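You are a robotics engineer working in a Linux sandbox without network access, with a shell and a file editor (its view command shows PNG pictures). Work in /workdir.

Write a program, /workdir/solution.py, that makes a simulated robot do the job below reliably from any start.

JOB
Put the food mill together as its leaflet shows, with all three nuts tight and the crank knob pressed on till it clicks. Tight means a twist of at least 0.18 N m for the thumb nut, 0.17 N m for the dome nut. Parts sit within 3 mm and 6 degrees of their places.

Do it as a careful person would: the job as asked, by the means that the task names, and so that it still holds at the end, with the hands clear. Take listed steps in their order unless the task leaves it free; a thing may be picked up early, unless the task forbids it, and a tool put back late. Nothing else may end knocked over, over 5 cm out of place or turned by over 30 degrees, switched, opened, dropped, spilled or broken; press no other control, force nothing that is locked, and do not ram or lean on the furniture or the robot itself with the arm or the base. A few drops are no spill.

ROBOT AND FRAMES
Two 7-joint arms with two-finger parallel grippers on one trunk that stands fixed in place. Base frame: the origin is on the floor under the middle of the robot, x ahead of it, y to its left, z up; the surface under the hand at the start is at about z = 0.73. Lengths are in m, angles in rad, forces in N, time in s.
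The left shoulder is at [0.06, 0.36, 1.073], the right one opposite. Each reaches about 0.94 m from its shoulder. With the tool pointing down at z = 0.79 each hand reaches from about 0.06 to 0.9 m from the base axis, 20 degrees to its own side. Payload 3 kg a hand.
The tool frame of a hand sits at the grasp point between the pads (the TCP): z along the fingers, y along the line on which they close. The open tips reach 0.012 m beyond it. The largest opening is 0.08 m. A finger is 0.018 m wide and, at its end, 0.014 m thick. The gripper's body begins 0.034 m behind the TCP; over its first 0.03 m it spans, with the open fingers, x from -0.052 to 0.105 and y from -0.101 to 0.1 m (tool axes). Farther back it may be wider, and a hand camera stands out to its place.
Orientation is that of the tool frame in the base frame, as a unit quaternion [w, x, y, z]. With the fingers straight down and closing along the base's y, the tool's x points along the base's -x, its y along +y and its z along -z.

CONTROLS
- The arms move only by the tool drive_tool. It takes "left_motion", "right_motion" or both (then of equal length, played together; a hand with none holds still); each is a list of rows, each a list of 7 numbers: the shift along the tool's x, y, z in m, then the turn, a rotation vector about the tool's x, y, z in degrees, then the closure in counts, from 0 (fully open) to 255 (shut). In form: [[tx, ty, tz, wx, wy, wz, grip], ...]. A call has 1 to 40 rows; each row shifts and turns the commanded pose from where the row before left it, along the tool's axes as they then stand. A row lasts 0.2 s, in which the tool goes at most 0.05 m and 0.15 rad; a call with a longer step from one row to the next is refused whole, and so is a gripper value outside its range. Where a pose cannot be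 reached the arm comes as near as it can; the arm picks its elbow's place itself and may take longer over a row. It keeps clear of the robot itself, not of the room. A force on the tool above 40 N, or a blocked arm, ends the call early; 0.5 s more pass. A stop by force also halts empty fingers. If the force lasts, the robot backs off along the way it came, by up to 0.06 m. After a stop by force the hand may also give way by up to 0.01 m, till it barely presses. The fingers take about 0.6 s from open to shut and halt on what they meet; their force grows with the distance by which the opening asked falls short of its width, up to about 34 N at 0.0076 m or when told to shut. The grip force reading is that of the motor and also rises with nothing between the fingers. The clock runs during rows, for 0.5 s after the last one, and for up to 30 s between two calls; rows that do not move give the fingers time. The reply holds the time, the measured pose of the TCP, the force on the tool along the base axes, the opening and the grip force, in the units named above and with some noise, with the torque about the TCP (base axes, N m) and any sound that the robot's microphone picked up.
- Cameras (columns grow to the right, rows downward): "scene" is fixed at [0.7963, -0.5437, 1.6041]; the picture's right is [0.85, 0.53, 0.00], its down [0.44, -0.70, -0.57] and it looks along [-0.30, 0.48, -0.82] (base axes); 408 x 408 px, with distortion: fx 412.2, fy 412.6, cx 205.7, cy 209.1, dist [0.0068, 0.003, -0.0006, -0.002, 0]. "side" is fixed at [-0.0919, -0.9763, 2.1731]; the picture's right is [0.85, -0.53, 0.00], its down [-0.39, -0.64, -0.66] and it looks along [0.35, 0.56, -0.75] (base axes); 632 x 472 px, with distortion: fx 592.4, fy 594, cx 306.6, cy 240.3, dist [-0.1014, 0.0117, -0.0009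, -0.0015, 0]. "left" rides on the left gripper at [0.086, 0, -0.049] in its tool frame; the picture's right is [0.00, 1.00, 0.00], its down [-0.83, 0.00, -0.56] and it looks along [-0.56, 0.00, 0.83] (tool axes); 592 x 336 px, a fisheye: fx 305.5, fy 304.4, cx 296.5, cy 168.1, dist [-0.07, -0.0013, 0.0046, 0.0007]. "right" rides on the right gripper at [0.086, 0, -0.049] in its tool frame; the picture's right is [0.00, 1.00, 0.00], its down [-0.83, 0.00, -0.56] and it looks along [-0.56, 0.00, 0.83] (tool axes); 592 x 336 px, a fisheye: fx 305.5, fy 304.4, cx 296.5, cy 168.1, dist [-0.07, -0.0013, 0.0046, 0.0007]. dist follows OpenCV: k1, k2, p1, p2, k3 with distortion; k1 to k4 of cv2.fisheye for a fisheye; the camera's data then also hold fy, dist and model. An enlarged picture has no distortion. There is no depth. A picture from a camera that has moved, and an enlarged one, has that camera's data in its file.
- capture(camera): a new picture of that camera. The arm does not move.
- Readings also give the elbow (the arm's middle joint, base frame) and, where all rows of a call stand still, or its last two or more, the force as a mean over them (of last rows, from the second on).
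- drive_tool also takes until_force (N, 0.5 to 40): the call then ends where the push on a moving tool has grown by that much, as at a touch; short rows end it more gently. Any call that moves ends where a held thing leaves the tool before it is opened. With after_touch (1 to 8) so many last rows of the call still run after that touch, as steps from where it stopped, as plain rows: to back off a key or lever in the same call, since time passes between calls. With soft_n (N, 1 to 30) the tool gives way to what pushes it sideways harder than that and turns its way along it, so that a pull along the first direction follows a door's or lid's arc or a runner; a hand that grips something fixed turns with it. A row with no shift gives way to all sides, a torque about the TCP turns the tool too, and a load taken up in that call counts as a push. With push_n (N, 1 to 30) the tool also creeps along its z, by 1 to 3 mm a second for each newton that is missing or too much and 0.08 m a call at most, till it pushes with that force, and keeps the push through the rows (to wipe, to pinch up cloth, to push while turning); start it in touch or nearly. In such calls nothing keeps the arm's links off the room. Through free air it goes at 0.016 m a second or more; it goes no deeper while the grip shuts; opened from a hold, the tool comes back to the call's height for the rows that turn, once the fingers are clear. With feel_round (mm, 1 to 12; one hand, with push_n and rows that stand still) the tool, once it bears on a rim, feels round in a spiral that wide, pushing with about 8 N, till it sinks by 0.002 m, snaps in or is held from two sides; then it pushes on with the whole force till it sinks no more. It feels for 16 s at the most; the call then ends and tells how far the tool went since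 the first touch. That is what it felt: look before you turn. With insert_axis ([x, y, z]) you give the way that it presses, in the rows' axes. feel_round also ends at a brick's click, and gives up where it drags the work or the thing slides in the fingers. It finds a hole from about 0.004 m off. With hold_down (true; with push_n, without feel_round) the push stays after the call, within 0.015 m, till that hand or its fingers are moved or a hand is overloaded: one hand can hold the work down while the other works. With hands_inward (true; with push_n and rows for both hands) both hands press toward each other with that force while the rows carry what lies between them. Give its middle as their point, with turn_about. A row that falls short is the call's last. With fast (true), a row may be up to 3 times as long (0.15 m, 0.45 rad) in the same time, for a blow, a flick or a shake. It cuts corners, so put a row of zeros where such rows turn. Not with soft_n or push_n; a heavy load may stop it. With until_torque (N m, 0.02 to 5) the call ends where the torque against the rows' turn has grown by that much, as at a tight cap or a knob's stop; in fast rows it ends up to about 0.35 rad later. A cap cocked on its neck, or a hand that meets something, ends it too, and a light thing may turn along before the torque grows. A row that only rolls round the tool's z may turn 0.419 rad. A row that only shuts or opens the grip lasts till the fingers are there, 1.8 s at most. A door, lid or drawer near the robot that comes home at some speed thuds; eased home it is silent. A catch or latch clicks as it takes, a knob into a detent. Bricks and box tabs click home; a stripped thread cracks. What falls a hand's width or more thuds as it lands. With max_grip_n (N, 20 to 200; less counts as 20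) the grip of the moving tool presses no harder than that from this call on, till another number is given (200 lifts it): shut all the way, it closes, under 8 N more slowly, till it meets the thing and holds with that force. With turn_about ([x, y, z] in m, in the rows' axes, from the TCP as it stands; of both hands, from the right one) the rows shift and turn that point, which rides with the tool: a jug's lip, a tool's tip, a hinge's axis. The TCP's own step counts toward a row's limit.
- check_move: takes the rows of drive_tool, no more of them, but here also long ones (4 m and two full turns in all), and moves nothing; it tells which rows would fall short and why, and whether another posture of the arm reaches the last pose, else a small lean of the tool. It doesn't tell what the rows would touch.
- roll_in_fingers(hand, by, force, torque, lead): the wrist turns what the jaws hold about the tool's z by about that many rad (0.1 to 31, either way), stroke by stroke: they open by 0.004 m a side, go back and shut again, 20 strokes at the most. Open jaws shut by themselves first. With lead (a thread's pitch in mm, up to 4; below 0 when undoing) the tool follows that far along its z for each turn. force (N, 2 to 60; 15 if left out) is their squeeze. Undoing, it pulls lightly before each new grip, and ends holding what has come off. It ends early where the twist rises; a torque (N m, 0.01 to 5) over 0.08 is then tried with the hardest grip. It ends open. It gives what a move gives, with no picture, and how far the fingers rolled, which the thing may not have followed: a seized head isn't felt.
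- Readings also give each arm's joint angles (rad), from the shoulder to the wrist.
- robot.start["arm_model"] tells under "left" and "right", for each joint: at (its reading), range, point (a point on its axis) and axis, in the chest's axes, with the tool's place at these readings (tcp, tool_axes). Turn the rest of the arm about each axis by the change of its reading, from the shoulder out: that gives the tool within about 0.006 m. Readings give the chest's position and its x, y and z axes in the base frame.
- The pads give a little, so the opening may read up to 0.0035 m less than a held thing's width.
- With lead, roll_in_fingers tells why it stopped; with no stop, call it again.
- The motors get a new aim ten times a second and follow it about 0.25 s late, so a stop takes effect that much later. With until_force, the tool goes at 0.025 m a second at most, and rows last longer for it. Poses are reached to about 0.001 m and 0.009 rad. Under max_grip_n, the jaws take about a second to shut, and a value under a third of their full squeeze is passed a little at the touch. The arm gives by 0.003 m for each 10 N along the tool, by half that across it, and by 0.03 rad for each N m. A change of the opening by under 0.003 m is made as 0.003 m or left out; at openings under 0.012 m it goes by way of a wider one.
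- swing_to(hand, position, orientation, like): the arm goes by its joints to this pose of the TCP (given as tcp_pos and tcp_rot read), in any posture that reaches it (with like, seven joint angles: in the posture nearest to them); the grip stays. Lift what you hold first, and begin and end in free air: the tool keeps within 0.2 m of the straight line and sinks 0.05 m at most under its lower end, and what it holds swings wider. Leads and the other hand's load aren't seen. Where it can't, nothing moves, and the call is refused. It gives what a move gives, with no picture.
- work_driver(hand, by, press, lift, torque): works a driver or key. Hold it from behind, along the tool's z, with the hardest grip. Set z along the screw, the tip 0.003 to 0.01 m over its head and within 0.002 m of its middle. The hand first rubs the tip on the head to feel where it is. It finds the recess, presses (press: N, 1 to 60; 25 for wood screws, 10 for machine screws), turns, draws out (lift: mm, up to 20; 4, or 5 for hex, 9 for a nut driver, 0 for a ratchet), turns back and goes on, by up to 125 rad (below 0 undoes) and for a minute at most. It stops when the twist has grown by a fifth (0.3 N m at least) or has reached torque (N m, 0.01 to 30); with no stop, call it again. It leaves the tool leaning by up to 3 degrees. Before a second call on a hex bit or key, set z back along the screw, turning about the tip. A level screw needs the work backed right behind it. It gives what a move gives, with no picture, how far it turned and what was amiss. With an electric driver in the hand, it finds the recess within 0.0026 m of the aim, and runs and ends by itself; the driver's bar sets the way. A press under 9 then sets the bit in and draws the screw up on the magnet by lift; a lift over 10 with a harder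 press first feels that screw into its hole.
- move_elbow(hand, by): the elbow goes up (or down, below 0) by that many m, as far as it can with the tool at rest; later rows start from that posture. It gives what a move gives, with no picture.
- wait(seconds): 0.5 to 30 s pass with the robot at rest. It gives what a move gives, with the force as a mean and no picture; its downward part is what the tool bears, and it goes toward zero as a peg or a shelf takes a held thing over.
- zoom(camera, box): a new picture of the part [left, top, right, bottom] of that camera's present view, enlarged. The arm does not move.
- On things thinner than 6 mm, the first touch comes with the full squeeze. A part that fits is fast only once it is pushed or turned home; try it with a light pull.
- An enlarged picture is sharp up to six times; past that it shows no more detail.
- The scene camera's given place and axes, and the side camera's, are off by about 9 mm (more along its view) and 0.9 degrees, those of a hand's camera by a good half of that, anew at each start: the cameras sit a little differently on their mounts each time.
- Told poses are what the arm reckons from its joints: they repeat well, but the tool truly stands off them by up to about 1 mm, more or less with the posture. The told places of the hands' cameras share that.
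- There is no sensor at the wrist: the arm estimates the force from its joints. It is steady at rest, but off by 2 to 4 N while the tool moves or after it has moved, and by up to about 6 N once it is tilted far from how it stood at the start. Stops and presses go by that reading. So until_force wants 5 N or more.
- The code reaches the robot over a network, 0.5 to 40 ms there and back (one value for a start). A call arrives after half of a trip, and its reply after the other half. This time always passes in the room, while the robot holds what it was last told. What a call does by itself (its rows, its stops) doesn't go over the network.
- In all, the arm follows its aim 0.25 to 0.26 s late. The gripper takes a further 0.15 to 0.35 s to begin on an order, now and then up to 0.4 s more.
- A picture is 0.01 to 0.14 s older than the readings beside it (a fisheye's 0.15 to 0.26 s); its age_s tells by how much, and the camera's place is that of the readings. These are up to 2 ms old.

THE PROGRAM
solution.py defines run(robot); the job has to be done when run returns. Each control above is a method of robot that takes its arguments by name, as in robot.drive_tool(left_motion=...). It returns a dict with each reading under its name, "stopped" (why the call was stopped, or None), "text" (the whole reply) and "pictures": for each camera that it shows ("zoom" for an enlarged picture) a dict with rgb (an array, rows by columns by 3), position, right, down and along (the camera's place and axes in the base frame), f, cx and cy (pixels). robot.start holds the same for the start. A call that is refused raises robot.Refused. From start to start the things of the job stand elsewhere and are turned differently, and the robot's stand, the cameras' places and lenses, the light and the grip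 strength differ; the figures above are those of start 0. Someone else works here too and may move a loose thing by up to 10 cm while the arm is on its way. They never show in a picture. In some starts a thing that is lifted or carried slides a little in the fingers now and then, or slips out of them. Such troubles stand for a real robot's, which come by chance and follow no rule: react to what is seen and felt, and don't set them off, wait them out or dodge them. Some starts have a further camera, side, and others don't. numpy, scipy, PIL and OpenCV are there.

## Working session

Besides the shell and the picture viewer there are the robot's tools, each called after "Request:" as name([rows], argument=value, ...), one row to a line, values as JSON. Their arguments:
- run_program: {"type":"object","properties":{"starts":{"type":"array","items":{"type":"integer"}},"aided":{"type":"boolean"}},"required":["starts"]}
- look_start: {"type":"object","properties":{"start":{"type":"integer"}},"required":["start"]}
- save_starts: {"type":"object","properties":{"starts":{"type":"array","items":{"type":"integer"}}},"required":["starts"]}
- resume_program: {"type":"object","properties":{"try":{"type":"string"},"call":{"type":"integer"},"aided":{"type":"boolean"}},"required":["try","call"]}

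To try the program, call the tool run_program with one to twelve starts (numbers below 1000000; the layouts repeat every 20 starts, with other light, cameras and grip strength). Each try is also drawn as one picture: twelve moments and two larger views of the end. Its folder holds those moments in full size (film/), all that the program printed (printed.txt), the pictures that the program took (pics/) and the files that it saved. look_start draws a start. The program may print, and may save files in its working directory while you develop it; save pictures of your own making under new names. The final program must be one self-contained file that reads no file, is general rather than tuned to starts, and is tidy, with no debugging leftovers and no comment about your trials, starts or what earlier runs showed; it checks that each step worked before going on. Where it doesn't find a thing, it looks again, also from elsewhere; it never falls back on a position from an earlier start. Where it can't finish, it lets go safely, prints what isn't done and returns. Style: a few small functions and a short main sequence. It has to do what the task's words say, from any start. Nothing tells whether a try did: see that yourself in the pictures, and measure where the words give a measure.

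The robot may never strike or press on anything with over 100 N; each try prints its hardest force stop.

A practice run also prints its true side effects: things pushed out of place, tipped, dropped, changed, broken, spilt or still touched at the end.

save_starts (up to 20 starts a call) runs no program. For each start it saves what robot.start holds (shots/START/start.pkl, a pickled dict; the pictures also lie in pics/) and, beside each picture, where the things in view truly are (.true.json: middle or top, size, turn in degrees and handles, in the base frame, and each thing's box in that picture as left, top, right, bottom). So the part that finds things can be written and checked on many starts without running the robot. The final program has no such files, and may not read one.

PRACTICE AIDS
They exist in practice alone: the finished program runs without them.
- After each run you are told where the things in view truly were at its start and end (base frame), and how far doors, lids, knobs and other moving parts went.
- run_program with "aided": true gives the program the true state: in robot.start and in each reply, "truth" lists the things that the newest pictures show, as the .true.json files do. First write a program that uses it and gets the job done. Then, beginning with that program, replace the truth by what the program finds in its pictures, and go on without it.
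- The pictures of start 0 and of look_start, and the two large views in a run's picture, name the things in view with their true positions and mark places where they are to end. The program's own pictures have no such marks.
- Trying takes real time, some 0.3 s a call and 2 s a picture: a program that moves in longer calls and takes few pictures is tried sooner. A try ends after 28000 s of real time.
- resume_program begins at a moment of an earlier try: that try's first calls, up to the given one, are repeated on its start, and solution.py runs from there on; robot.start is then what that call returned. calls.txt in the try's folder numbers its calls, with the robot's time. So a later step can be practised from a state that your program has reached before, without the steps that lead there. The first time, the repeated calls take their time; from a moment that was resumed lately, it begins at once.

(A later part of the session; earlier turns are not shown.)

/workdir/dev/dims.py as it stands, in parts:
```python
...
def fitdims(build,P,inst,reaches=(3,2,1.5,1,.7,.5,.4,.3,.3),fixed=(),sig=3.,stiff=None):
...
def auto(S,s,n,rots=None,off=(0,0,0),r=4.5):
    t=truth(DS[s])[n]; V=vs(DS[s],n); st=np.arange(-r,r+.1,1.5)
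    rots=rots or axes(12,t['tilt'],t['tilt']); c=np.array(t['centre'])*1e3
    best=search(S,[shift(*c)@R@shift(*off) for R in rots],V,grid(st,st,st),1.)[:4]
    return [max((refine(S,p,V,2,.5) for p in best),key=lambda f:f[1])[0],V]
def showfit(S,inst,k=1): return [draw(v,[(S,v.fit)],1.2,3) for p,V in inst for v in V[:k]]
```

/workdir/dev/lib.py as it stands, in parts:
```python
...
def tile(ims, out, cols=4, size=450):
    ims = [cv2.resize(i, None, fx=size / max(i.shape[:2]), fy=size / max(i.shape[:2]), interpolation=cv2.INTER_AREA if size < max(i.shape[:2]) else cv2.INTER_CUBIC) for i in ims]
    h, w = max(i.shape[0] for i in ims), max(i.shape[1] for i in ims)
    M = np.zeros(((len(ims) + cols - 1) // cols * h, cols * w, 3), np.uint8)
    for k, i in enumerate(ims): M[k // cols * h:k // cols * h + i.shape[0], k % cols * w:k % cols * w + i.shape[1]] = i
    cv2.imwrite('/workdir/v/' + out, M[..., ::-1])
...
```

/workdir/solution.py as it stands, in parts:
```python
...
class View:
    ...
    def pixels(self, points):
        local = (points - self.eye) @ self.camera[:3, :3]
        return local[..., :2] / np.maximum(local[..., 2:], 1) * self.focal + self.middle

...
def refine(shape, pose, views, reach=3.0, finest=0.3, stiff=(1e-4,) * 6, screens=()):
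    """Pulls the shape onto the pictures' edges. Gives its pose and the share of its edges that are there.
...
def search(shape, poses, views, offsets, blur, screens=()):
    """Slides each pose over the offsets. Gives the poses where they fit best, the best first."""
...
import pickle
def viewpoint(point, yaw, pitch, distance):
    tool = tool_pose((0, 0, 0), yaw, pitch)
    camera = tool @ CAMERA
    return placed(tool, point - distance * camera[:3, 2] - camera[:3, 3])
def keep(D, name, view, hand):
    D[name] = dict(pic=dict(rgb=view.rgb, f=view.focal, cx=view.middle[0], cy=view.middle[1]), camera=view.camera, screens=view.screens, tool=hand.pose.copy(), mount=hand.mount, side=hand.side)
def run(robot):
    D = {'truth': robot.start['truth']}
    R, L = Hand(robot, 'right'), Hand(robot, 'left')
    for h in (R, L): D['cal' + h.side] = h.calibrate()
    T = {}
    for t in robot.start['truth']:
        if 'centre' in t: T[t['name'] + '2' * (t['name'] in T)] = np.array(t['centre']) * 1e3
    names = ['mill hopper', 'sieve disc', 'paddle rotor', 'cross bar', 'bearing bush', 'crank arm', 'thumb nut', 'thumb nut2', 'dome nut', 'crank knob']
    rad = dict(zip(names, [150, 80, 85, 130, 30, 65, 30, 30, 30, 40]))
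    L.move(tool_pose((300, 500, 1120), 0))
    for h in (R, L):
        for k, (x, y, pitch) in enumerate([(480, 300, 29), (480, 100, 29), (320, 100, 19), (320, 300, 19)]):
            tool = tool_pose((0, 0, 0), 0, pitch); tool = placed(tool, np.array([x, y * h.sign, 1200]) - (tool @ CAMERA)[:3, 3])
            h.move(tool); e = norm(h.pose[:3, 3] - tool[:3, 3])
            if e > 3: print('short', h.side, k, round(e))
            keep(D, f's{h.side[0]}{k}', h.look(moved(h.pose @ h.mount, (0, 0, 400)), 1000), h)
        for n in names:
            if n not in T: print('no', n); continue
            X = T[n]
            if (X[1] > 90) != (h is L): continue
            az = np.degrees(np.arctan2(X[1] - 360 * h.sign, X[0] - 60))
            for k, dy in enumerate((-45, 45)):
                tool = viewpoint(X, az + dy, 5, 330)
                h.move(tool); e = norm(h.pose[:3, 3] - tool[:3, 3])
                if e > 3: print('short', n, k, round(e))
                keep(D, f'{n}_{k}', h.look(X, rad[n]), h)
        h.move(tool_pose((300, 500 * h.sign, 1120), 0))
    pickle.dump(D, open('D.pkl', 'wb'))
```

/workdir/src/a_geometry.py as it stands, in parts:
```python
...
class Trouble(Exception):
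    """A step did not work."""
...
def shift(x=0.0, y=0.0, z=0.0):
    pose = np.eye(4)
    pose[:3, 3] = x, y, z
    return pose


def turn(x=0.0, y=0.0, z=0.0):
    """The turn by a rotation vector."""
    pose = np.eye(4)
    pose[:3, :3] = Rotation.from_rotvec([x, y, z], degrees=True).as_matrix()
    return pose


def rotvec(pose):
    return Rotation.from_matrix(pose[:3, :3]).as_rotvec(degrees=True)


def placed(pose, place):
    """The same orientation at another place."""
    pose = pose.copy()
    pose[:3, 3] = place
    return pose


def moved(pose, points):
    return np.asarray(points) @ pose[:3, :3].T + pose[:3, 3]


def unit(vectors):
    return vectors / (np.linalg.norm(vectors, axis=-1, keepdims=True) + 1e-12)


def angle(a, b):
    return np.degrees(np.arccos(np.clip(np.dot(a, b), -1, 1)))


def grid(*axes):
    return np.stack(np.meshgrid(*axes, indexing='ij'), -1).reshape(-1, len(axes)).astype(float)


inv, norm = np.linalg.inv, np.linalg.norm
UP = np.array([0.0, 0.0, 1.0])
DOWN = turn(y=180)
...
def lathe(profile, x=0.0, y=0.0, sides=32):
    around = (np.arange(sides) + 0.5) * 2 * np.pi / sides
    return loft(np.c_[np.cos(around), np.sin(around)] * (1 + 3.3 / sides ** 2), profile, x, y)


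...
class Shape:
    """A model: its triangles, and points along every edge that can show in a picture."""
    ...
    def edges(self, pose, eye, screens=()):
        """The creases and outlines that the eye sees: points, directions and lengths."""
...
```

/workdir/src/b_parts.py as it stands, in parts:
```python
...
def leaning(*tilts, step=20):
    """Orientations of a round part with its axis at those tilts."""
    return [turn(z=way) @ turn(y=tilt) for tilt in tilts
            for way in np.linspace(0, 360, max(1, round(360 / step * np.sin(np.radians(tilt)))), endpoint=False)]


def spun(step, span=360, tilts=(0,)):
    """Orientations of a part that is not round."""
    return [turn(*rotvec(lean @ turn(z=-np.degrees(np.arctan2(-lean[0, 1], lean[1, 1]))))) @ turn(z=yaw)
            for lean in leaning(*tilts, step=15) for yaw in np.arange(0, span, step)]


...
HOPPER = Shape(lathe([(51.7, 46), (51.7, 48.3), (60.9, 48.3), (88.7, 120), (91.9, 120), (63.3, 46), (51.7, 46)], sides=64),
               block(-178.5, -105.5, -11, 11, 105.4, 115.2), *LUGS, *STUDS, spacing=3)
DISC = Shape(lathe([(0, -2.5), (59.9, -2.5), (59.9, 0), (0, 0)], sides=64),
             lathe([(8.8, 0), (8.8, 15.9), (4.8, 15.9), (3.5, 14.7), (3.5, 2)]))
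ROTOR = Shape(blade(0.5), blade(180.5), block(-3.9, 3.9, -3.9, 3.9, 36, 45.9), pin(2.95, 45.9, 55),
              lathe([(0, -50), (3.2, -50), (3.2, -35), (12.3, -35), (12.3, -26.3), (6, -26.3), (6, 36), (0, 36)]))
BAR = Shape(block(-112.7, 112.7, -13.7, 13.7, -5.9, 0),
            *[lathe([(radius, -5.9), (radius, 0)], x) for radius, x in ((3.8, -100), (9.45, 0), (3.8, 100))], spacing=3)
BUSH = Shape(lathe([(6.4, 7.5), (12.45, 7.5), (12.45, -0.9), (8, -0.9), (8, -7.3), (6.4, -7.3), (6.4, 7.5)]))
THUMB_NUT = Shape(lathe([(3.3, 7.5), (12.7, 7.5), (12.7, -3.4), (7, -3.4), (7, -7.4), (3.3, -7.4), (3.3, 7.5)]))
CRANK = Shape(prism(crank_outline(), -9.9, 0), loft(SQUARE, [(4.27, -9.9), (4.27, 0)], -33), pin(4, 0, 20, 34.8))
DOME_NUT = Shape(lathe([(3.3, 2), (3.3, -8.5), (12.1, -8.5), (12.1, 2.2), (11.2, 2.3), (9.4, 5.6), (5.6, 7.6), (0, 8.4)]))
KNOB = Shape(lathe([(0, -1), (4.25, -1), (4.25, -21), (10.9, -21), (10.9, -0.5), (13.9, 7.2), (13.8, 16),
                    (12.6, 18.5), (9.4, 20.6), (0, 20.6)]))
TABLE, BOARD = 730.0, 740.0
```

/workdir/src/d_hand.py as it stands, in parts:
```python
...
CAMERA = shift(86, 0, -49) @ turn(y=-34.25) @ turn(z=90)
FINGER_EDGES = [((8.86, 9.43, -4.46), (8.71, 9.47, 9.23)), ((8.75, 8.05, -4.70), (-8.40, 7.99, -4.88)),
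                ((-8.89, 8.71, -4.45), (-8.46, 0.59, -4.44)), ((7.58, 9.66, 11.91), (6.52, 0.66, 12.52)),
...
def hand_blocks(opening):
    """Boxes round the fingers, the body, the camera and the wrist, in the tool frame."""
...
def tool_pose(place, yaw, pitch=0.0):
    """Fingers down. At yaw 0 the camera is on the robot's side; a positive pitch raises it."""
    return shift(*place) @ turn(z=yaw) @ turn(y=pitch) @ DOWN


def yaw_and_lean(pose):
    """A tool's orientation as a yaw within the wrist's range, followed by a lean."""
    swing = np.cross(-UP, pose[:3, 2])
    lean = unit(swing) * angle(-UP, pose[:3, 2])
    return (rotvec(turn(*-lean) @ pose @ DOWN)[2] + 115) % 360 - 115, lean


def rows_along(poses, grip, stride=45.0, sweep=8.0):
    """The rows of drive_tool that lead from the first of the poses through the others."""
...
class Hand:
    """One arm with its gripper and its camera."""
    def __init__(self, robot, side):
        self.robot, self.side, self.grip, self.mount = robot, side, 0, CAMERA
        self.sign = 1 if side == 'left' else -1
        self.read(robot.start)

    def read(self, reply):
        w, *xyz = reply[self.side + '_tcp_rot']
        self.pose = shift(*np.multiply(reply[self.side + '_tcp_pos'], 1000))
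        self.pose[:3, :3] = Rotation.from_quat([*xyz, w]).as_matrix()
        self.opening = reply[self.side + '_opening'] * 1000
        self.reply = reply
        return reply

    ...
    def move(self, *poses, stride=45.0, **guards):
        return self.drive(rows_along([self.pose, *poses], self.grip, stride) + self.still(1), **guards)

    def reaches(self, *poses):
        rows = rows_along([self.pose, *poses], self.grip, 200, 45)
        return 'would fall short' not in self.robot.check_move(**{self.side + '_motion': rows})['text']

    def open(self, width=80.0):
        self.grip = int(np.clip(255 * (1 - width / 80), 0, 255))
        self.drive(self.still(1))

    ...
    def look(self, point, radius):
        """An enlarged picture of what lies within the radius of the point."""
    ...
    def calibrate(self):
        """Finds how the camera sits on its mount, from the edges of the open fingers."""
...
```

View /workdir/v/a.png

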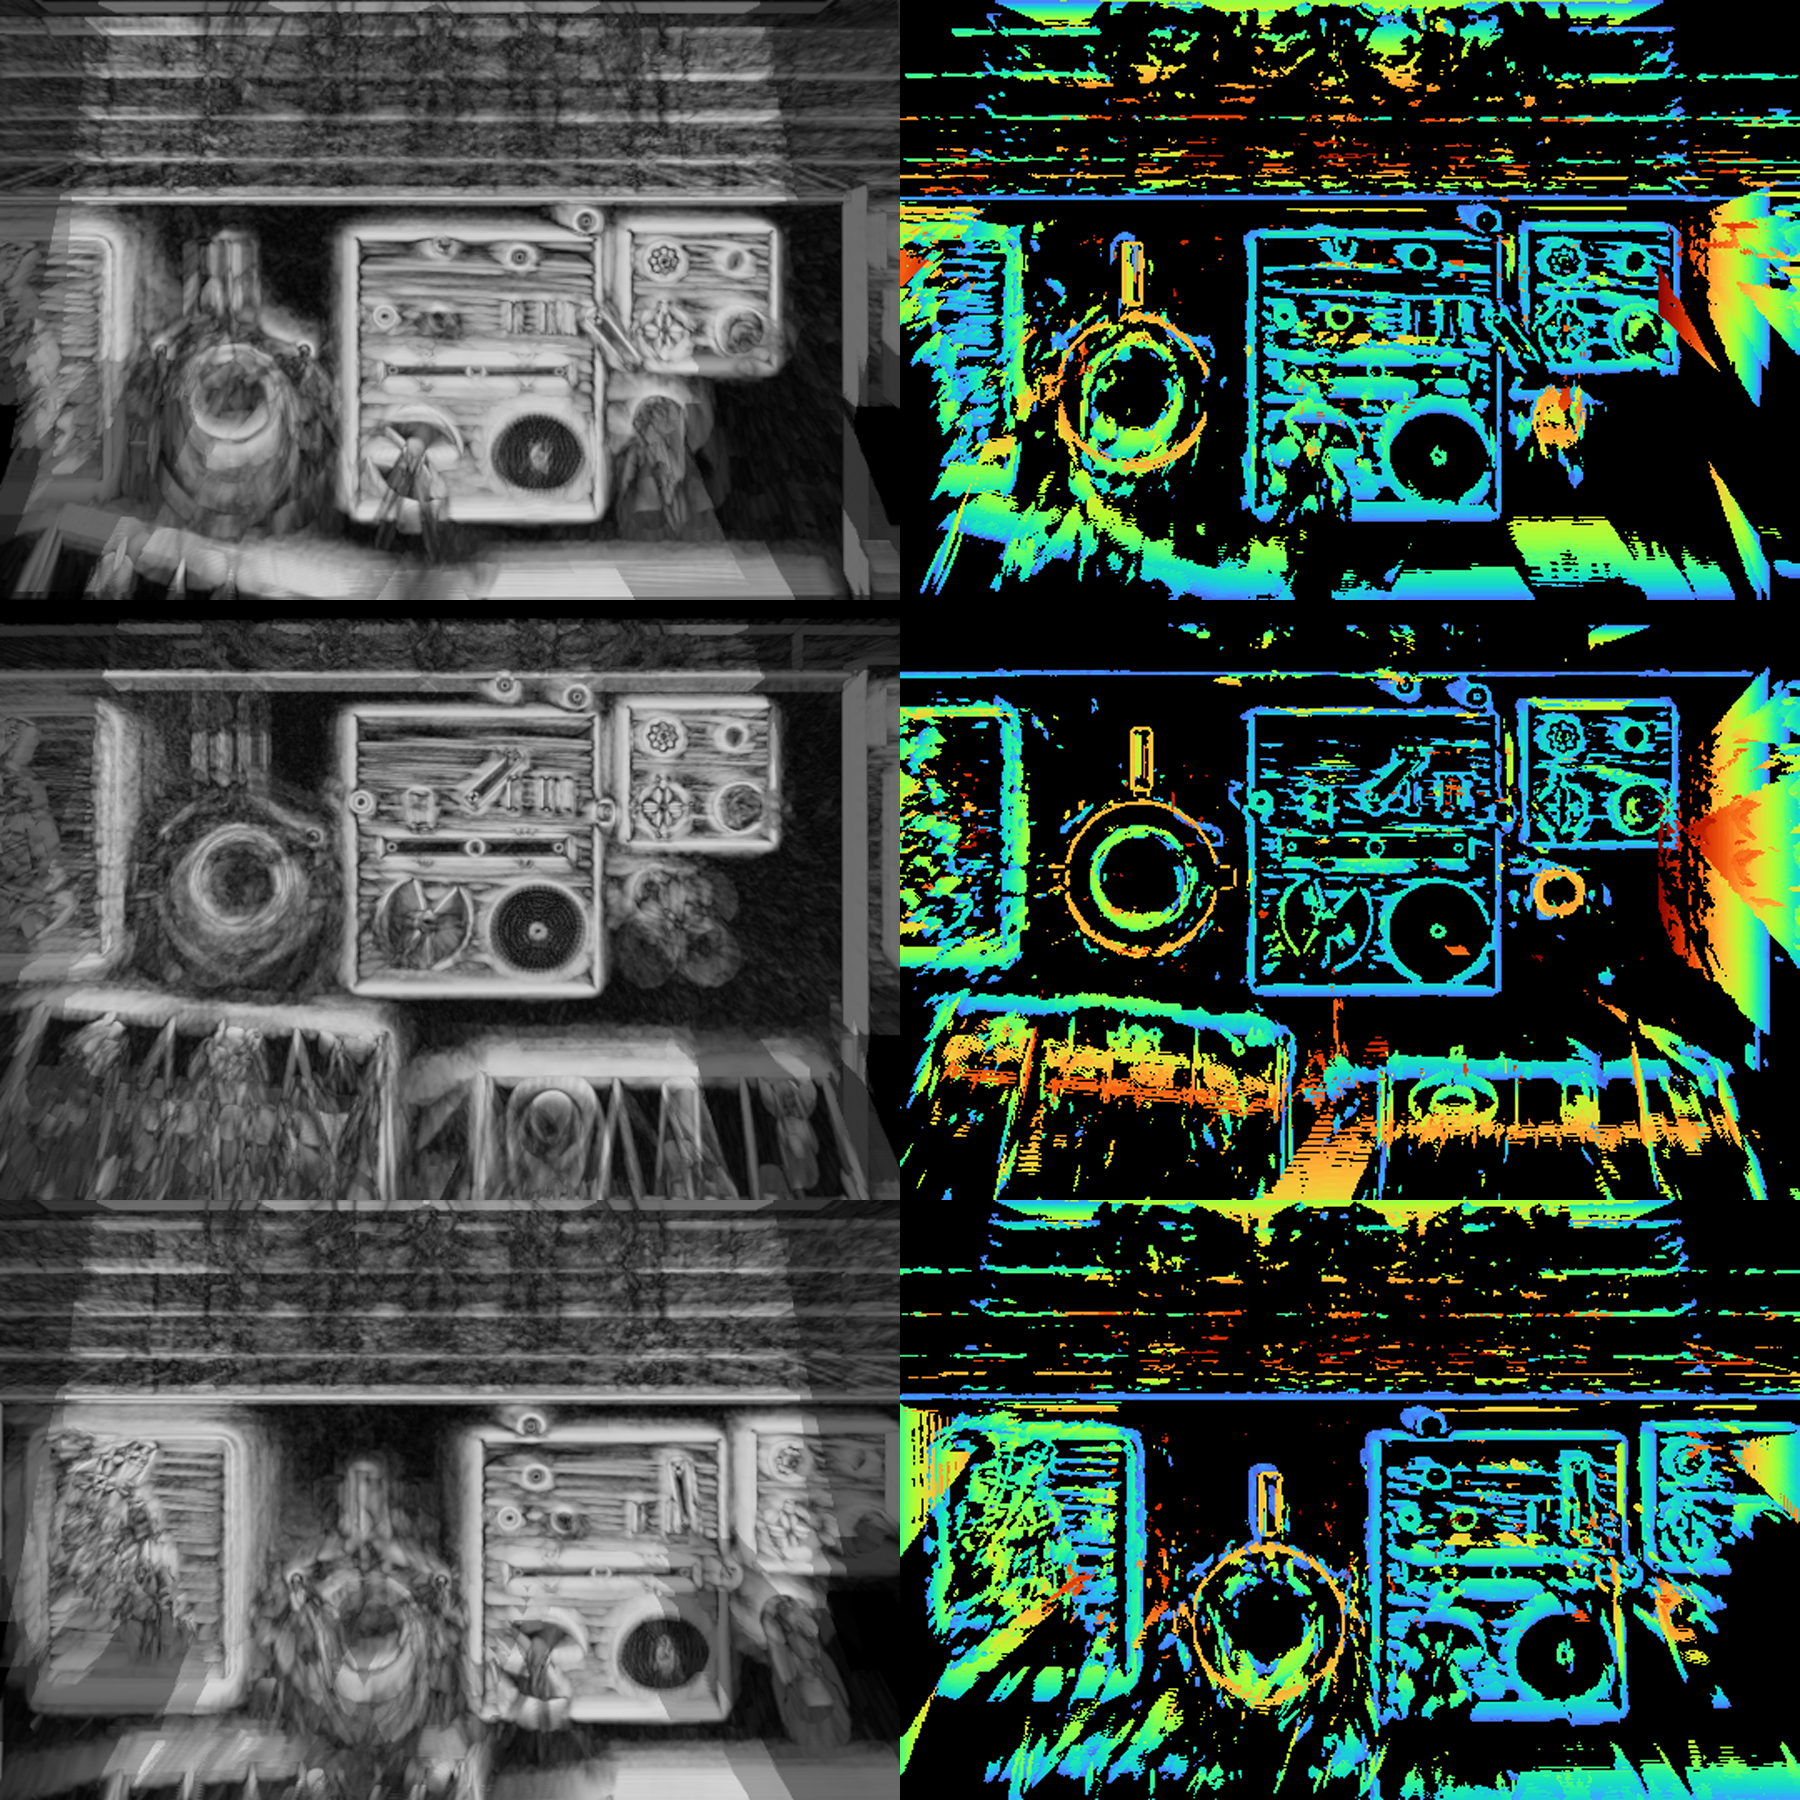

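```bash
cd /workdir/dev; cat > m5.py <<'E'
from dims import *
def bush(r,t,br,sr,cz,er,h):
    return Shape(lathe([(br,0),(r,0),(r,-t),(sr,-t),(sr,-cz),(er,-h),(br,-h),(br,0)]),spacing=1.7)
P=dict(r=12.45,t=8.4,br=6.4,sr=9.2,cz=13.4,er=8,h=14.7); S=bush(**P)
inst=[auto(S,s,'bearing bush',off=(0,0,7.5)) for s in (1,11,3)]
P=fitdims(bush,P,inst,(.7,.5,.4,.3,.3)); tile(showfit(bush(**P),inst[:2],2),'a.png',4,450)
E
python3 m5.py; cd ..; python3 - <<'E'
s=open('src/b_parts.py').read()
s=s.replace('''    return [turn(*rotvec(lean @ turn(z=-np.degrees(np.arctan2(-lean[0, 1], lean[1, 1]))))) @ turn(z=yaw)
            for lean in leaning(*tilts, step=15) for yaw in np.arange(0, span, step)]''','''    return [tipping(UP, lean[:3, 2]) @ turn(z=yaw) for lean in leaning(*tilts, step=15)
            for yaw in np.arange(0, span, step)]''')
s=s.replace("(8, -0.9), (8, -7.3), (6.4, -7.3)","(9.2, -0.9), (9.2, -6), (8, -7.3), (6.4, -7.3)")
s=s.replace("TABLE, BOARD = 730.0, 740.0\n",'''TABLE, BOARD = 730.0, 740.0
ANY_WAY = np.arange(0, 360, 15)


class Part:
    """A part and how it is handled.

    rests: the orientations it may lie in. seat: its pose on the hopper, which it may take turned by any of turns.
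    The pads close on width at band, coming from any of rolls and, to fit it, leaning by skew at the most.
    entry: how far over its seat it first meets the mill.
    """

    def __init__(self, name, shape, rests, width, band, seat, entry, rolls=ANY_WAY, turns=ANY_WAY, skew=0):
        self.name, self.shape, self.rests, self.width, self.band = name, shape, rests, width, band
        self.seat, self.entry, self.rolls, self.turns, self.skew = seat, entry, rolls, turns, skew
        self.round = len(turns) > 2


TUMBLED = leaning(*range(0, 181, 18))
sieve_disc = Part('sieve disc', DISC, leaning(0, 8), 18, (0, 0, 14), shift(z=51), 70, skew=20)
paddle_rotor = Part('paddle rotor', ROTOR, spun(8, 180, (0, 20)), 12, (0, 0, 22), shift(z=102) @ turn(z=90), 15,
                    turns=(0, 180), skew=20)
cross_bar = Part('cross bar', BAR, spun(3, 180), 28, (-30, 0, -0.8), shift(z=129) @ turn(z=90), 34,
                 rolls=(0, 180), turns=(0, 180))
bearing_bush = Part('bearing bush', BUSH, TUMBLED, 25, (0, 0, 4.6), shift(z=130), 34)
thumb_nuts = [Part('thumb nut', THUMB_NUT, TUMBLED, 25.5, (0, 0, 1.5), shift(0, y, 136.5), 10) for y in (100, -100)]
crank_arm = Part('crank arm', CRANK, spun(8, 360, (0, 15, 30)), 20, (-5, 0, -3.5), shift(33, 0, 148), 19,
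                 rolls=(0, 180), turns=(0,))
dome_nut = Part('dome nut', DOME_NUT, TUMBLED, 24.5, (0, 0, -2.3), shift(z=156.5), 9)
crank_knob = Part('crank knob', KNOB, leaning(0, 65, 84, 105, 180, step=15), 28, (0, 0, 11.5), shift(67.8, 0, 169), 20)
''')
open('src/b_parts.py','w').write(s)
s=open('src/a_geometry.py').read()
s=s.replace('''def grid(''','''def tipping(a, b):
    """The least turn from one direction to another."""
    return turn(*unit(np.cross(a, b)) * angle(a, b))


def grid(''')
open('src/a_geometry.py','w').write(s)
s=open('src/d_hand.py').read()
s=s.replace('''    swing = np.cross(-UP, pose[:3, 2])
    lean = unit(swing) * angle(-UP, pose[:3, 2])
''','''    lean = rotvec(tipping(-UP, pose[:3, 2]))
''')
s=s.replace('''def yaw_and_lean''','''def viewpoint(point, yaw, pitch, distance):
    """The tool's pose that puts the point in the middle of the camera's picture."""
    tool = tool_pose((0, 0, 0), yaw, pitch)
    return placed(tool, point - moved(tool @ CAMERA, (0, 0, distance)))


def yaw_and_lean''')
s=s.replace('''    def reaches(self, *poses):
        rows = rows_along([self.pose, *poses], self.grip, 200, 45)
        return 'would fall short' not in self.robot.check_move(**{self.side + '_motion': rows})['text']
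''','''    def route(self, goal, height=TRAVEL):
        """The way to the goal: up, across at the height or above, and down."""
        ends = [shift(z=max(0, height - pose[2, 3])) @ pose for pose in (self.pose, goal)]
        return [*ends, goal]

    def travel(self, goal, height=TRAVEL):
        self.move(*self.route(goal, height), stride=35)
        if norm(self.pose[:3, 3] - goal[:3, 3]) > 5:
            self.move(goal)
        if self.reply['stopped'] or norm(self.pose[:3, 3] - goal[:3, 3]) > 5:
            raise Trouble(f'the {self.side} hand did not get where it was sent')

    def park(self):
        self.travel(tool_pose((330, 500 * self.sign, 1100), 0))

    def stretch(self, pose):
        """How far the wrist is from the shoulder with the tool at that pose."""
        x, y, z = moved(inv(pose), self.shoulder)
        return np.hypot(np.hypot(x, y) - 88, z + 210)

    def bearing(self, point):
        x, y, _ = point - self.shoulder
        return np.degrees(np.arctan2(y, x))

    def reaches(self, *poses):
        if max(map(self.stretch, poses)) > 712:
            return False
        rows = rows_along([self.pose, *poses], self.grip, 300, 60)
        return 'would fall short' not in self.robot.check_move(**{self.side + '_motion': rows})['text']
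''')
s=s.replace("        self.read(robot.start)\n","        self.shoulder = np.array([60, 360 * self.sign, 1073])\n        self.read(robot.start)\n")
s=s.replace("FINGER_EDGES =","TRAVEL = 935.0\nFINGER_EDGES =",1)
open('src/d_hand.py','w').write(s)
E
cat > src/f_work.py <<'E'
# ---------------------------------------------------------------- looking closely

LEVEL = (0, 0, 0.02, 9, 9, 0)


def cube(half, step):
    steps = np.arange(-half, half + 0.01, step)
    return grid(steps, steps, steps)


def best_fit(shape, poses, views, offsets, tries=6, **options):
    """The best pose among those near the given ones, and the share of its edges that are there."""
    found = search(shape, poses, views, offsets, 1.1, options.get('screens', ()))[:tries]
    return max((refine(shape, pose, views, 2.5, 0.5, **options) for pose in found), key=lambda fit: fit[1])


def two_views(hand, point, radius):
    """Pictures of the point from two sides."""
    views, yaws = [], []
    for yaw in hand.bearing(point) + np.array([-45, 45, 0, 90, -90, 135, 180, -135]):
        tool = viewpoint(point, yaw, 5, 330 if radius > 20 else 200)
        if all(abs(yaw - other) > 60 for other in yaws) and hand.reaches(*hand.route(tool)):
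            hand.travel(tool)
            views.append(hand.look(point, radius))
            yaws.append(yaw)
            if len(views) == 2:
                return views
    raise Trouble('the camera cannot get a good view')


def upright(part, pose):
    """For a round part the same pose, spun so that its y axis lies level."""
    x, y, z = pose[:3, 2]
    spin = turn(z=np.degrees(np.arctan2(y, x))) @ turn(y=angle(UP, (x, y, z)))
    return placed(spin, pose[:3, 3]) if part.round else pose


def inspect(hand, part, guess):
    """Measures how a loose part lies near the guess."""
    place = guess[:3, 3]
    views = two_views(hand, place, part.shape.radius + 18)
    poses = [placed(rest, place) for rest in part.rests if part.round or rest[:3, 0] @ guess[:3, 0] > 0.95]
    rough = search(part.shape, [guess, *poses[::5]], views, cube(12, 3), 2.5)[0]
    pose, share = best_fit(part.shape, [placed(pose, rough[:3, 3]) for pose in [guess, *poses]], views, cube(4.5, 1.5))
    note('inspect', part.name, pose, share, views, part.shape)
    if share < 0.45:
        raise Trouble(f'the {part.name} is not where it was')
    return upright(part, pose), views


def in_hand(hand, part, held, view=None):
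    """Measures the part's pose in the tool frame."""
    if abs(hand.opening - part.width) > 4.5:
        raise Trouble(f'the {part.name} is not in the fingers')
    view = view or hand.look(moved(hand.pose, (10, 0, 18)), min(part.shape.radius + 12, 70))
    poses = [hand.pose @ shift(z=7.5) @ turn(y=pitch) @ shift(z=-7.5) @ held for pitch in range(-24, 25, 6)]
    offsets = grid(np.arange(-6, 6.1), [-1, 0, 1], np.arange(-4, 10.1)) @ hand.pose[:3, :3].T
    pose, share = best_fit(part.shape, poses, [view], offsets, 3)
    note('in hand', part.name, pose, share, [view], part.shape, inv(hand.pose) @ pose @ inv(held))
    if share < 0.4:
        raise Trouble(f'the {part.name} cannot be made out in the fingers')
    if part.round:
        pose = placed(tipping((hand.pose @ held)[:3, 2], pose[:3, 2]) @ hand.pose @ held, pose[:3, 3])
    return inv(hand.pose) @ pose


# ---------------------------------------------------------------- choosing a grip

def crowding(tool, opening, obstacles):
    """How much the hand at that pose, and on its way in, comes too near to things."""
    blocks = hand_blocks(opening)
    local = moved(inv(tool), obstacles[norm(obstacles[:, :2] - tool[:2, 3], axis=1) < 190])
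    local = local[(local[:, 2] < 20) & (abs(local[:, :2]) < 120).all(1)]
    beyond = np.maximum(blocks[:, None, 0::2] - (0, 0, 50) - local, local - blocks[:, None, 1::2])
    gaps = norm(beyond.clip(0), axis=2) / np.array([3] * 6 + [10] * 5)[:, None]
    corners = np.array([list(itertools.product(*box.reshape(3, 2))) for box in blocks[6:]])
    return ((1 - gaps).clip(0) ** 2).max(0).sum() + 5 * max(0, TABLE + 4 - moved(tool, corners)[..., 2].min())


def lowest_tip(tool, opening):
    tips = grid((-8, 8), (-opening / 2 - 14, opening / 2 + 14), (11.5,))
    return moved(tool, tips)[:, 2].min()


def grips(part, pose, obstacles, skews):
    """The tool's poses that take the part without meeting anything, each with its cost."""
    floor = moved(pose, part.shape.points)[:, 2].min() + 1
    for roll, skew, cant in itertools.product(part.rolls, skews, (0,) if part.round else (0, -8, 8, -16, 16)):
        tool = pose @ turn(z=roll) @ shift(*part.band) @ turn(y=skew) @ turn(x=cant) @ DOWN @ shift(z=-7.5)
        rise = max(0, floor - lowest_tip(tool, part.width))
        if tool[2, 2] < -0.6 and abs(tool[2, 1]) < 0.3 and rise < 6:
            tool = shift(z=rise) @ tool
            yield abs(skew) + abs(cant) + 30 * abs(tool[2, 1]), crowding(tool, part.width + 12, obstacles), tool


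def awkward(hand, tool):
    """A cost for poses near the ends of the arm's reach and of its wrist's range."""
    yaw = yaw_and_lean(tool)[0] - hand.bearing(tool[:3, 3])
    return abs(yaw - 10) / 40 + max(0, abs(yaw - 45) - 120) / 4 + max(0, hand.stretch(tool) - 680) / 3


# ---------------------------------------------------------------- handling

def pick(hand, part, pose, views, tool):
    """Takes the part with the tool at that pose and lifts it. Gives its pose in the tool frame."""
    hand.open(part.width + 12)
    hand.travel(tool @ shift(z=-45))
    view = hand.look(pose[:3, 3], min(part.shape.radius + 8, 70))
    now, _ = refine(part.shape, pose, [*views, view], 2, 0.4)
    share = refine(part.shape, now, [view], 1, 0.5)[1]
    note('pregrasp', part.name, now, share, [view], part.shape, inv(pose) @ now)
    if share < 0.4:
        raise Trouble(f'the {part.name} has been moved')
    tool = shift(*now[:3, 3] - pose[:3, 3]) @ tool
    hand.move(tool @ shift(z=-15), stride=12)
    hand.move(tool, stride=3, until_force=7)
    note('at grasp', inv(tool) @ hand.pose, hand.reply['stopped'])
    held = inv(hand.pose) @ placed(pose, now[:3, 3])
    hand.open(0)
    note('closed', hand.opening)
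    hand.move(shift(z=30) @ hand.pose, stride=10)
    return in_hand(hand, part, held)


E
cat > dev/hooks.py <<'E'
import pickle, time
np.set_printoptions(precision=2, suppress=True, linewidth=200)
LOG, COUNT, T0 = open('log.txt', 'w'), [0], time.time()
def fmt(a):
    if isinstance(a, np.ndarray) and a.shape == (4, 4): return f'{a[:3, 3]}/{rotvec(a).round(1)}'
    if isinstance(a, (float, np.floating)): return f'{a:.2f}'
    return str(a)
def note(*args):
    args = list(args); tag = ''
    for i, a in enumerate(args):
        if isinstance(a, list) and a and isinstance(a[0], View):
            pose, shape = args[i - 2], args[i + 1]; COUNT[0] += 1; tag = f' #{COUNT[0]}'; ims = []
            for v in a:
                im = v.rgb.copy()
                for u in v.pixels(v.edges(shape, pose)[0]): cv2.circle(im, tuple((u * 16).astype(int)), 18, (0, 255, 0), -1, cv2.LINE_AA, 4)
                ims.append(im)
            cv2.imwrite(f'n{COUNT[0]:03d}.jpg', np.hstack(ims)[..., ::-1])
            pickle.dump(dict(args=[x for x in args if isinstance(x, (str, np.ndarray, float))], views=[vd(v) for v in a]), open(f'n{COUNT[0]:03d}.pkl', 'wb'))
            del args[i:i + 2]; break
    LOG.write(' '.join(map(fmt, args)) + tag + '\n'); LOG.flush()
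def vd(v): return dict(pic=dict(rgb=v.rgb, f=v.focal, cx=v.middle[0], cy=v.middle[1]), camera=v.camera, screens=[s.astype('f4') for s in v.screens])
E
cat > dev/e6.py <<'E'
def ring(hands):
    views = []
    for hand, other in (hands, hands[::-1]):
        other.park()
        middle = np.array([550, 65 + 165 * hand.sign, TABLE])
        for yaw in (-65, 5, 75, 145, 215):
            tool = viewpoint(middle, yaw, 10, 520)
            hand.move(tool); note('ring', hand.side, yaw, norm(hand.pose[:3, 3] - tool[:3, 3]), hand.stretch(tool), hand.reply[hand.side + " joints allow a turn about the tool's z of"])
            views.append(hand.look(middle, 1000))
    return views
def say(hand, what):
    r = hand.reply; note(what, hand.pose[:3, 3], 'F', r[hand.side + '_force'], 'T', r[hand.side + '_ft_torque'], 'op', hand.opening, r['stopped'], '|', r['text'].split('time_s')[0][:400].replace('\n', ' '))
def run(robot):
    R, L = hands = Hand(robot, 'right'), Hand(robot, 'left')
    for h in hands: note('cal', h.calibrate())
    pickle.dump(dict(truth=robot.start['truth'], views=[vd(v) for v in ring(hands)]), open('ring.pkl', 'wb'))
    L.park()
    T = {t['name']: t for t in robot.start['truth']}
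    t = T['mill hopper']; mill = shift(*np.array(t['centre']) * 1e3) @ turn(z=t['yaw'] + 90) @ shift(36, 0, -69)
    V = two_views(R, moved(mill, (-20, 0, 100)), 150)
    mill, share = best_fit(HOPPER, [mill], V, cube(4.5, 1.5), stiff=LEVEL); note('mill', mill, share, V, HOPPER)
    for part, dz, yaw in ((sieve_disc, -6, 0), (paddle_rotor, -3, 90), (cross_bar, 3, 90)):
        guess = shift(*np.array(T[part.name]['centre']) * 1e3) @ shift(z=dz) @ turn(z=yaw)
        pose, views = inspect(R, part, guess)
        obstacles = moved(mill, HOPPER.points)
        options = []
        for cost, crowd, tool in grips(part, pose, obstacles, range(-part.skew, part.skew + 1, 5)):
            for a in part.turns:
                goal = mill @ part.seat @ turn(z=a) @ inv(pose) @ tool
                c2 = crowding(shift(z=16 * (part is sieve_disc)) @ goal, part.width + 10, obstacles) if a % 45 == 0 else 99
                options.append((cost + crowd + c2 + awkward(R, tool) + awkward(R, goal), a, tool, goal))
        options.sort(key=lambda o: o[0])
        cost, a, tool, goal = next(o for o in options if R.reaches(*R.route(o[2]), shift(z=150) @ o[2], shift(z=100) @ o[3], o[3]))
        note('plan', cost, a, yaw_and_lean(tool), yaw_and_lean(goal))
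        held = pick(R, part, pose, views, tool)
        goal = mill @ part.seat @ turn(z=a) @ inv(held)
        R.travel(shift(z=part.entry + 20 + 40 * (part is paddle_rotor)) @ goal, TRAVEL + 40 * (part is paddle_rotor))
        held = in_hand(R, part, held); goal = mill @ part.seat @ turn(z=a) @ inv(held)
        v = R.look(moved(mill, (0, 0, 100)), 1000); note('hover', *refine(HOPPER, mill, [v], 2, .5, LEVEL, [moved(R.pose @ held, part.shape.faces)]), [v], HOPPER)
        R.move(shift(z=part.entry + 3 if part is not sieve_disc else 25) @ goal, stride=10); say(R, 'above')
        R.move(shift(z=-4 if part is not sieve_disc else 0) @ goal, stride=1.5, until_force=7); say(R, 'down'); note('rel', R.pose[:3, 3] - goal[:3, 3])
        if part is sieve_disc: R.move(shift(z=1.5) @ R.pose)
        R.open(part.width + 10); say(R, 'open'); R.move(shift(z=100) @ R.pose)
        V = two_views(R, moved(mill, (0, 0, 100)), 125)
        mill2, share = refine(HOPPER, mill, V, 2, .5, LEVEL); note('mill', mill2, share, V, HOPPER)
        p, share = best_fit(part.shape, [mill2 @ part.seat @ turn(z=a)], V, cube(4.5, 1.5), screens=[moved(mill2, HOPPER.faces)]); note('seated', p, share, V, part.shape, inv(mill2) @ p)
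        mill = mill2
    pickle.dump(dict(mill=mill, R=R.mount, L=L.mount), open('state.pkl', 'wb'))
E
cat src/*.py dev/hooks.py dev/e6.py > solution.py; python3 -c "import solution"; rm -f log.txt
```

```text
r=12.38, t=8.54, br=6.42, sr=8.97, cz=14.06, er=7.99, h=14.81 | med 0.068 slip [0.07 0.11 0.05]
   [429.6 -29.2 730.3] 179 0.75 | [364.5 -10.1 746.6] 57 0.85 | [ 429.  -142.5  755.6] 1 0.91
```

Request:
run_program(starts=[3,11], aided=true)

```text
start 3: the program crashed; ended at 115 s after 76 calls; force stops 1, the hardest at 52 N; side effects: mill rotor is still touched; picture: runs/008_start3/film.png
truly, at the start (base frame, m): mill hopper middle [0.482, -0.29, 0.799], turned -92.0 degrees; sieve disc middle [0.575, 0.075, 0.757], turned 90.0 degrees; paddle rotor middle [0.575, -0.075, 0.797], turned -90.0 degrees; cross bar middle [0.475, 0.0, 0.751], turned -90.0 degrees; bearing bush middle [0.429, -0.143, 0.747], turned -86.0 degrees; crank arm middle [0.4, 0.132, 0.759], turned -52.0 degrees; thumb nut middle [0.402, 0.002, 0.747], turned -2.0 degrees; thumb nut middle [0.301, 0.119, 0.737], turned -15.0 degrees; dome nut middle [0.304, -0.046, 0.744], turned 170.0 degrees; crank knob middle [0.41, -0.045, 0.761], turned 90.0 degrees; shaker beaker middle [0.53, 0.22, 0.796], turned -90.0 degrees; mill parts board middle [0.48, 0.0, 0.744], turned -90.0 degrees; sealing ring middle [0.427, 0.225, 0.75], turned 90.0 degrees; mixing wheel middle [0.342, 0.225, 0.754], turned 90.0 degrees; tea towel middle [0.438, -0.579, 0.759], its own corners [[0.587, -0.534, 0.737], [0.45, -0.557, 0.737], [0.318, -0.653, 0.748], [0.409, -0.592, 0.788]], 19% lying open; wooden tray middle [0.46, -0.555, 0.747], turned -90.0 degrees
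truly, at the end (base frame, m): mill hopper middle [0.482, -0.29, 0.799], turned -92.0 degrees; sieve disc middle [0.517, -0.291, 0.787], turned 58.0 degrees; paddle rotor middle [0.575, -0.075, 0.797], turned -90.0 degrees; cross bar middle [0.475, 0.0, 0.751], turned -90.0 degrees; bearing bush middle [0.429, -0.143, 0.747], turned -86.0 degrees; crank arm middle [0.4, 0.132, 0.759], turned -52.0 degrees; thumb nut middle [0.402, 0.002, 0.747], turned -2.0 degrees; thumb nut middle [0.301, 0.119, 0.737], turned -15.0 degrees; dome nut middle [0.304, -0.046, 0.744], turned 170.0 degrees; crank knob middle [0.41, -0.045, 0.761], turned 90.0 degrees; mill parts board middle [0.48, 0.0, 0.744], turned -90.0 degrees; shaker beaker middle [0.53, 0.22, 0.796], turned -90.0 degrees; food mill leaflet middle [0.851, -0.297, 0.863], turned -89.0 degrees; sealing ring middle [0.427, 0.225, 0.75], turned 90.0 degrees; goat cheese round middle [0.317, 0.523, 0.748], turned 90.0 degrees; goat cheese round middle [0.317, 0.589, 0.748], turned 90.0 degrees
Traceback (most recent call last):
  File "solution.py", line 672, in run
    held = pick(R, part, pose, views, tool)
  File "solution.py", line 614, in pick
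    return in_hand(hand, part, held)
  File "solution.py", line 546, in in_hand
    raise Trouble(f'the {part.name} is not in the fingers')
<run_path>.Trouble: the paddle rotor is not in the fingers

start 11: the program ran to its end; ended at 170 s after 118 calls; force stops 0; side effects: none; picture: runs/008_start11/film.png
truly, at the start (base frame, m): mill hopper middle [0.467, -0.148, 0.799], turned -92.0 degrees; sieve disc middle [0.525, 0.225, 0.757], turned 90.0 degrees; paddle rotor middle [0.525, 0.075, 0.797], turned -90.0 degrees; cross bar middle [0.425, 0.15, 0.751], turned -90.0 degrees; bearing bush middle [0.364, -0.004, 0.741], turned 121.0 degrees; crank arm middle [0.336, 0.153, 0.755], turned -6.0 degrees; thumb nut middle [0.284, 0.31, 0.742], turned 7.0 degrees; thumb nut middle [0.295, 0.208, 0.747], turned -79.0 degrees; dome nut middle [0.252, 0.135, 0.743], turned -93.0 degrees; crank knob middle [0.36, 0.105, 0.761], turned 90.0 degrees; shaker beaker middle [0.48, 0.37, 0.796], turned -90.0 degrees; food mill leaflet middle [0.777, -0.077, 0.863], turned -88.0 degrees; gravy shaker leaflet middle [0.794, 0.37, 0.863], turned -90.0 degrees; sealing ring middle [0.377, 0.375, 0.75], turned 90.0 degrees; mill parts board middle [0.43, 0.15, 0.744], turned -90.0 degrees; shaker lid middle [0.377, 0.468, 0.766], turned 90.0 degrees
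truly, at the end (base frame, m): mill hopper middle [0.467, -0.148, 0.799], turned -92.0 degrees; sieve disc middle [0.503, -0.15, 0.787], turned 84.0 degrees; paddle rotor middle [0.504, -0.15, 0.835], turned -91.0 degrees; cross bar middle [0.504, -0.15, 0.856], turned -92.0 degrees; bearing bush middle [0.364, -0.004, 0.741], turned 120.0 degrees; crank arm middle [0.336, 0.152, 0.755], turned -6.0 degrees; thumb nut middle [0.284, 0.31, 0.742], turned 7.0 degrees; thumb nut middle [0.295, 0.208, 0.747], turned -79.0 degrees; dome nut middle [0.252, 0.135, 0.743], turned -93.0 degrees; crank knob middle [0.36, 0.105, 0.761], turned 90.0 degrees; shaker lid middle [0.377, 0.468, 0.766], turned 90.0 degrees; spout cap middle [0.292, 0.46, 0.748], turned 90.0 degrees; shaker beaker middle [0.48, 0.37, 0.796], turned -90.0 degrees; drying board middle [0.337, 0.42, 0.739], turned -90.0 degrees; sealing ring middle [0.377, 0.375, 0.75], turned 90.0 degrees; mixing wheel middle [0.292, 0.375, 0.754], turned 90.0 degrees
```

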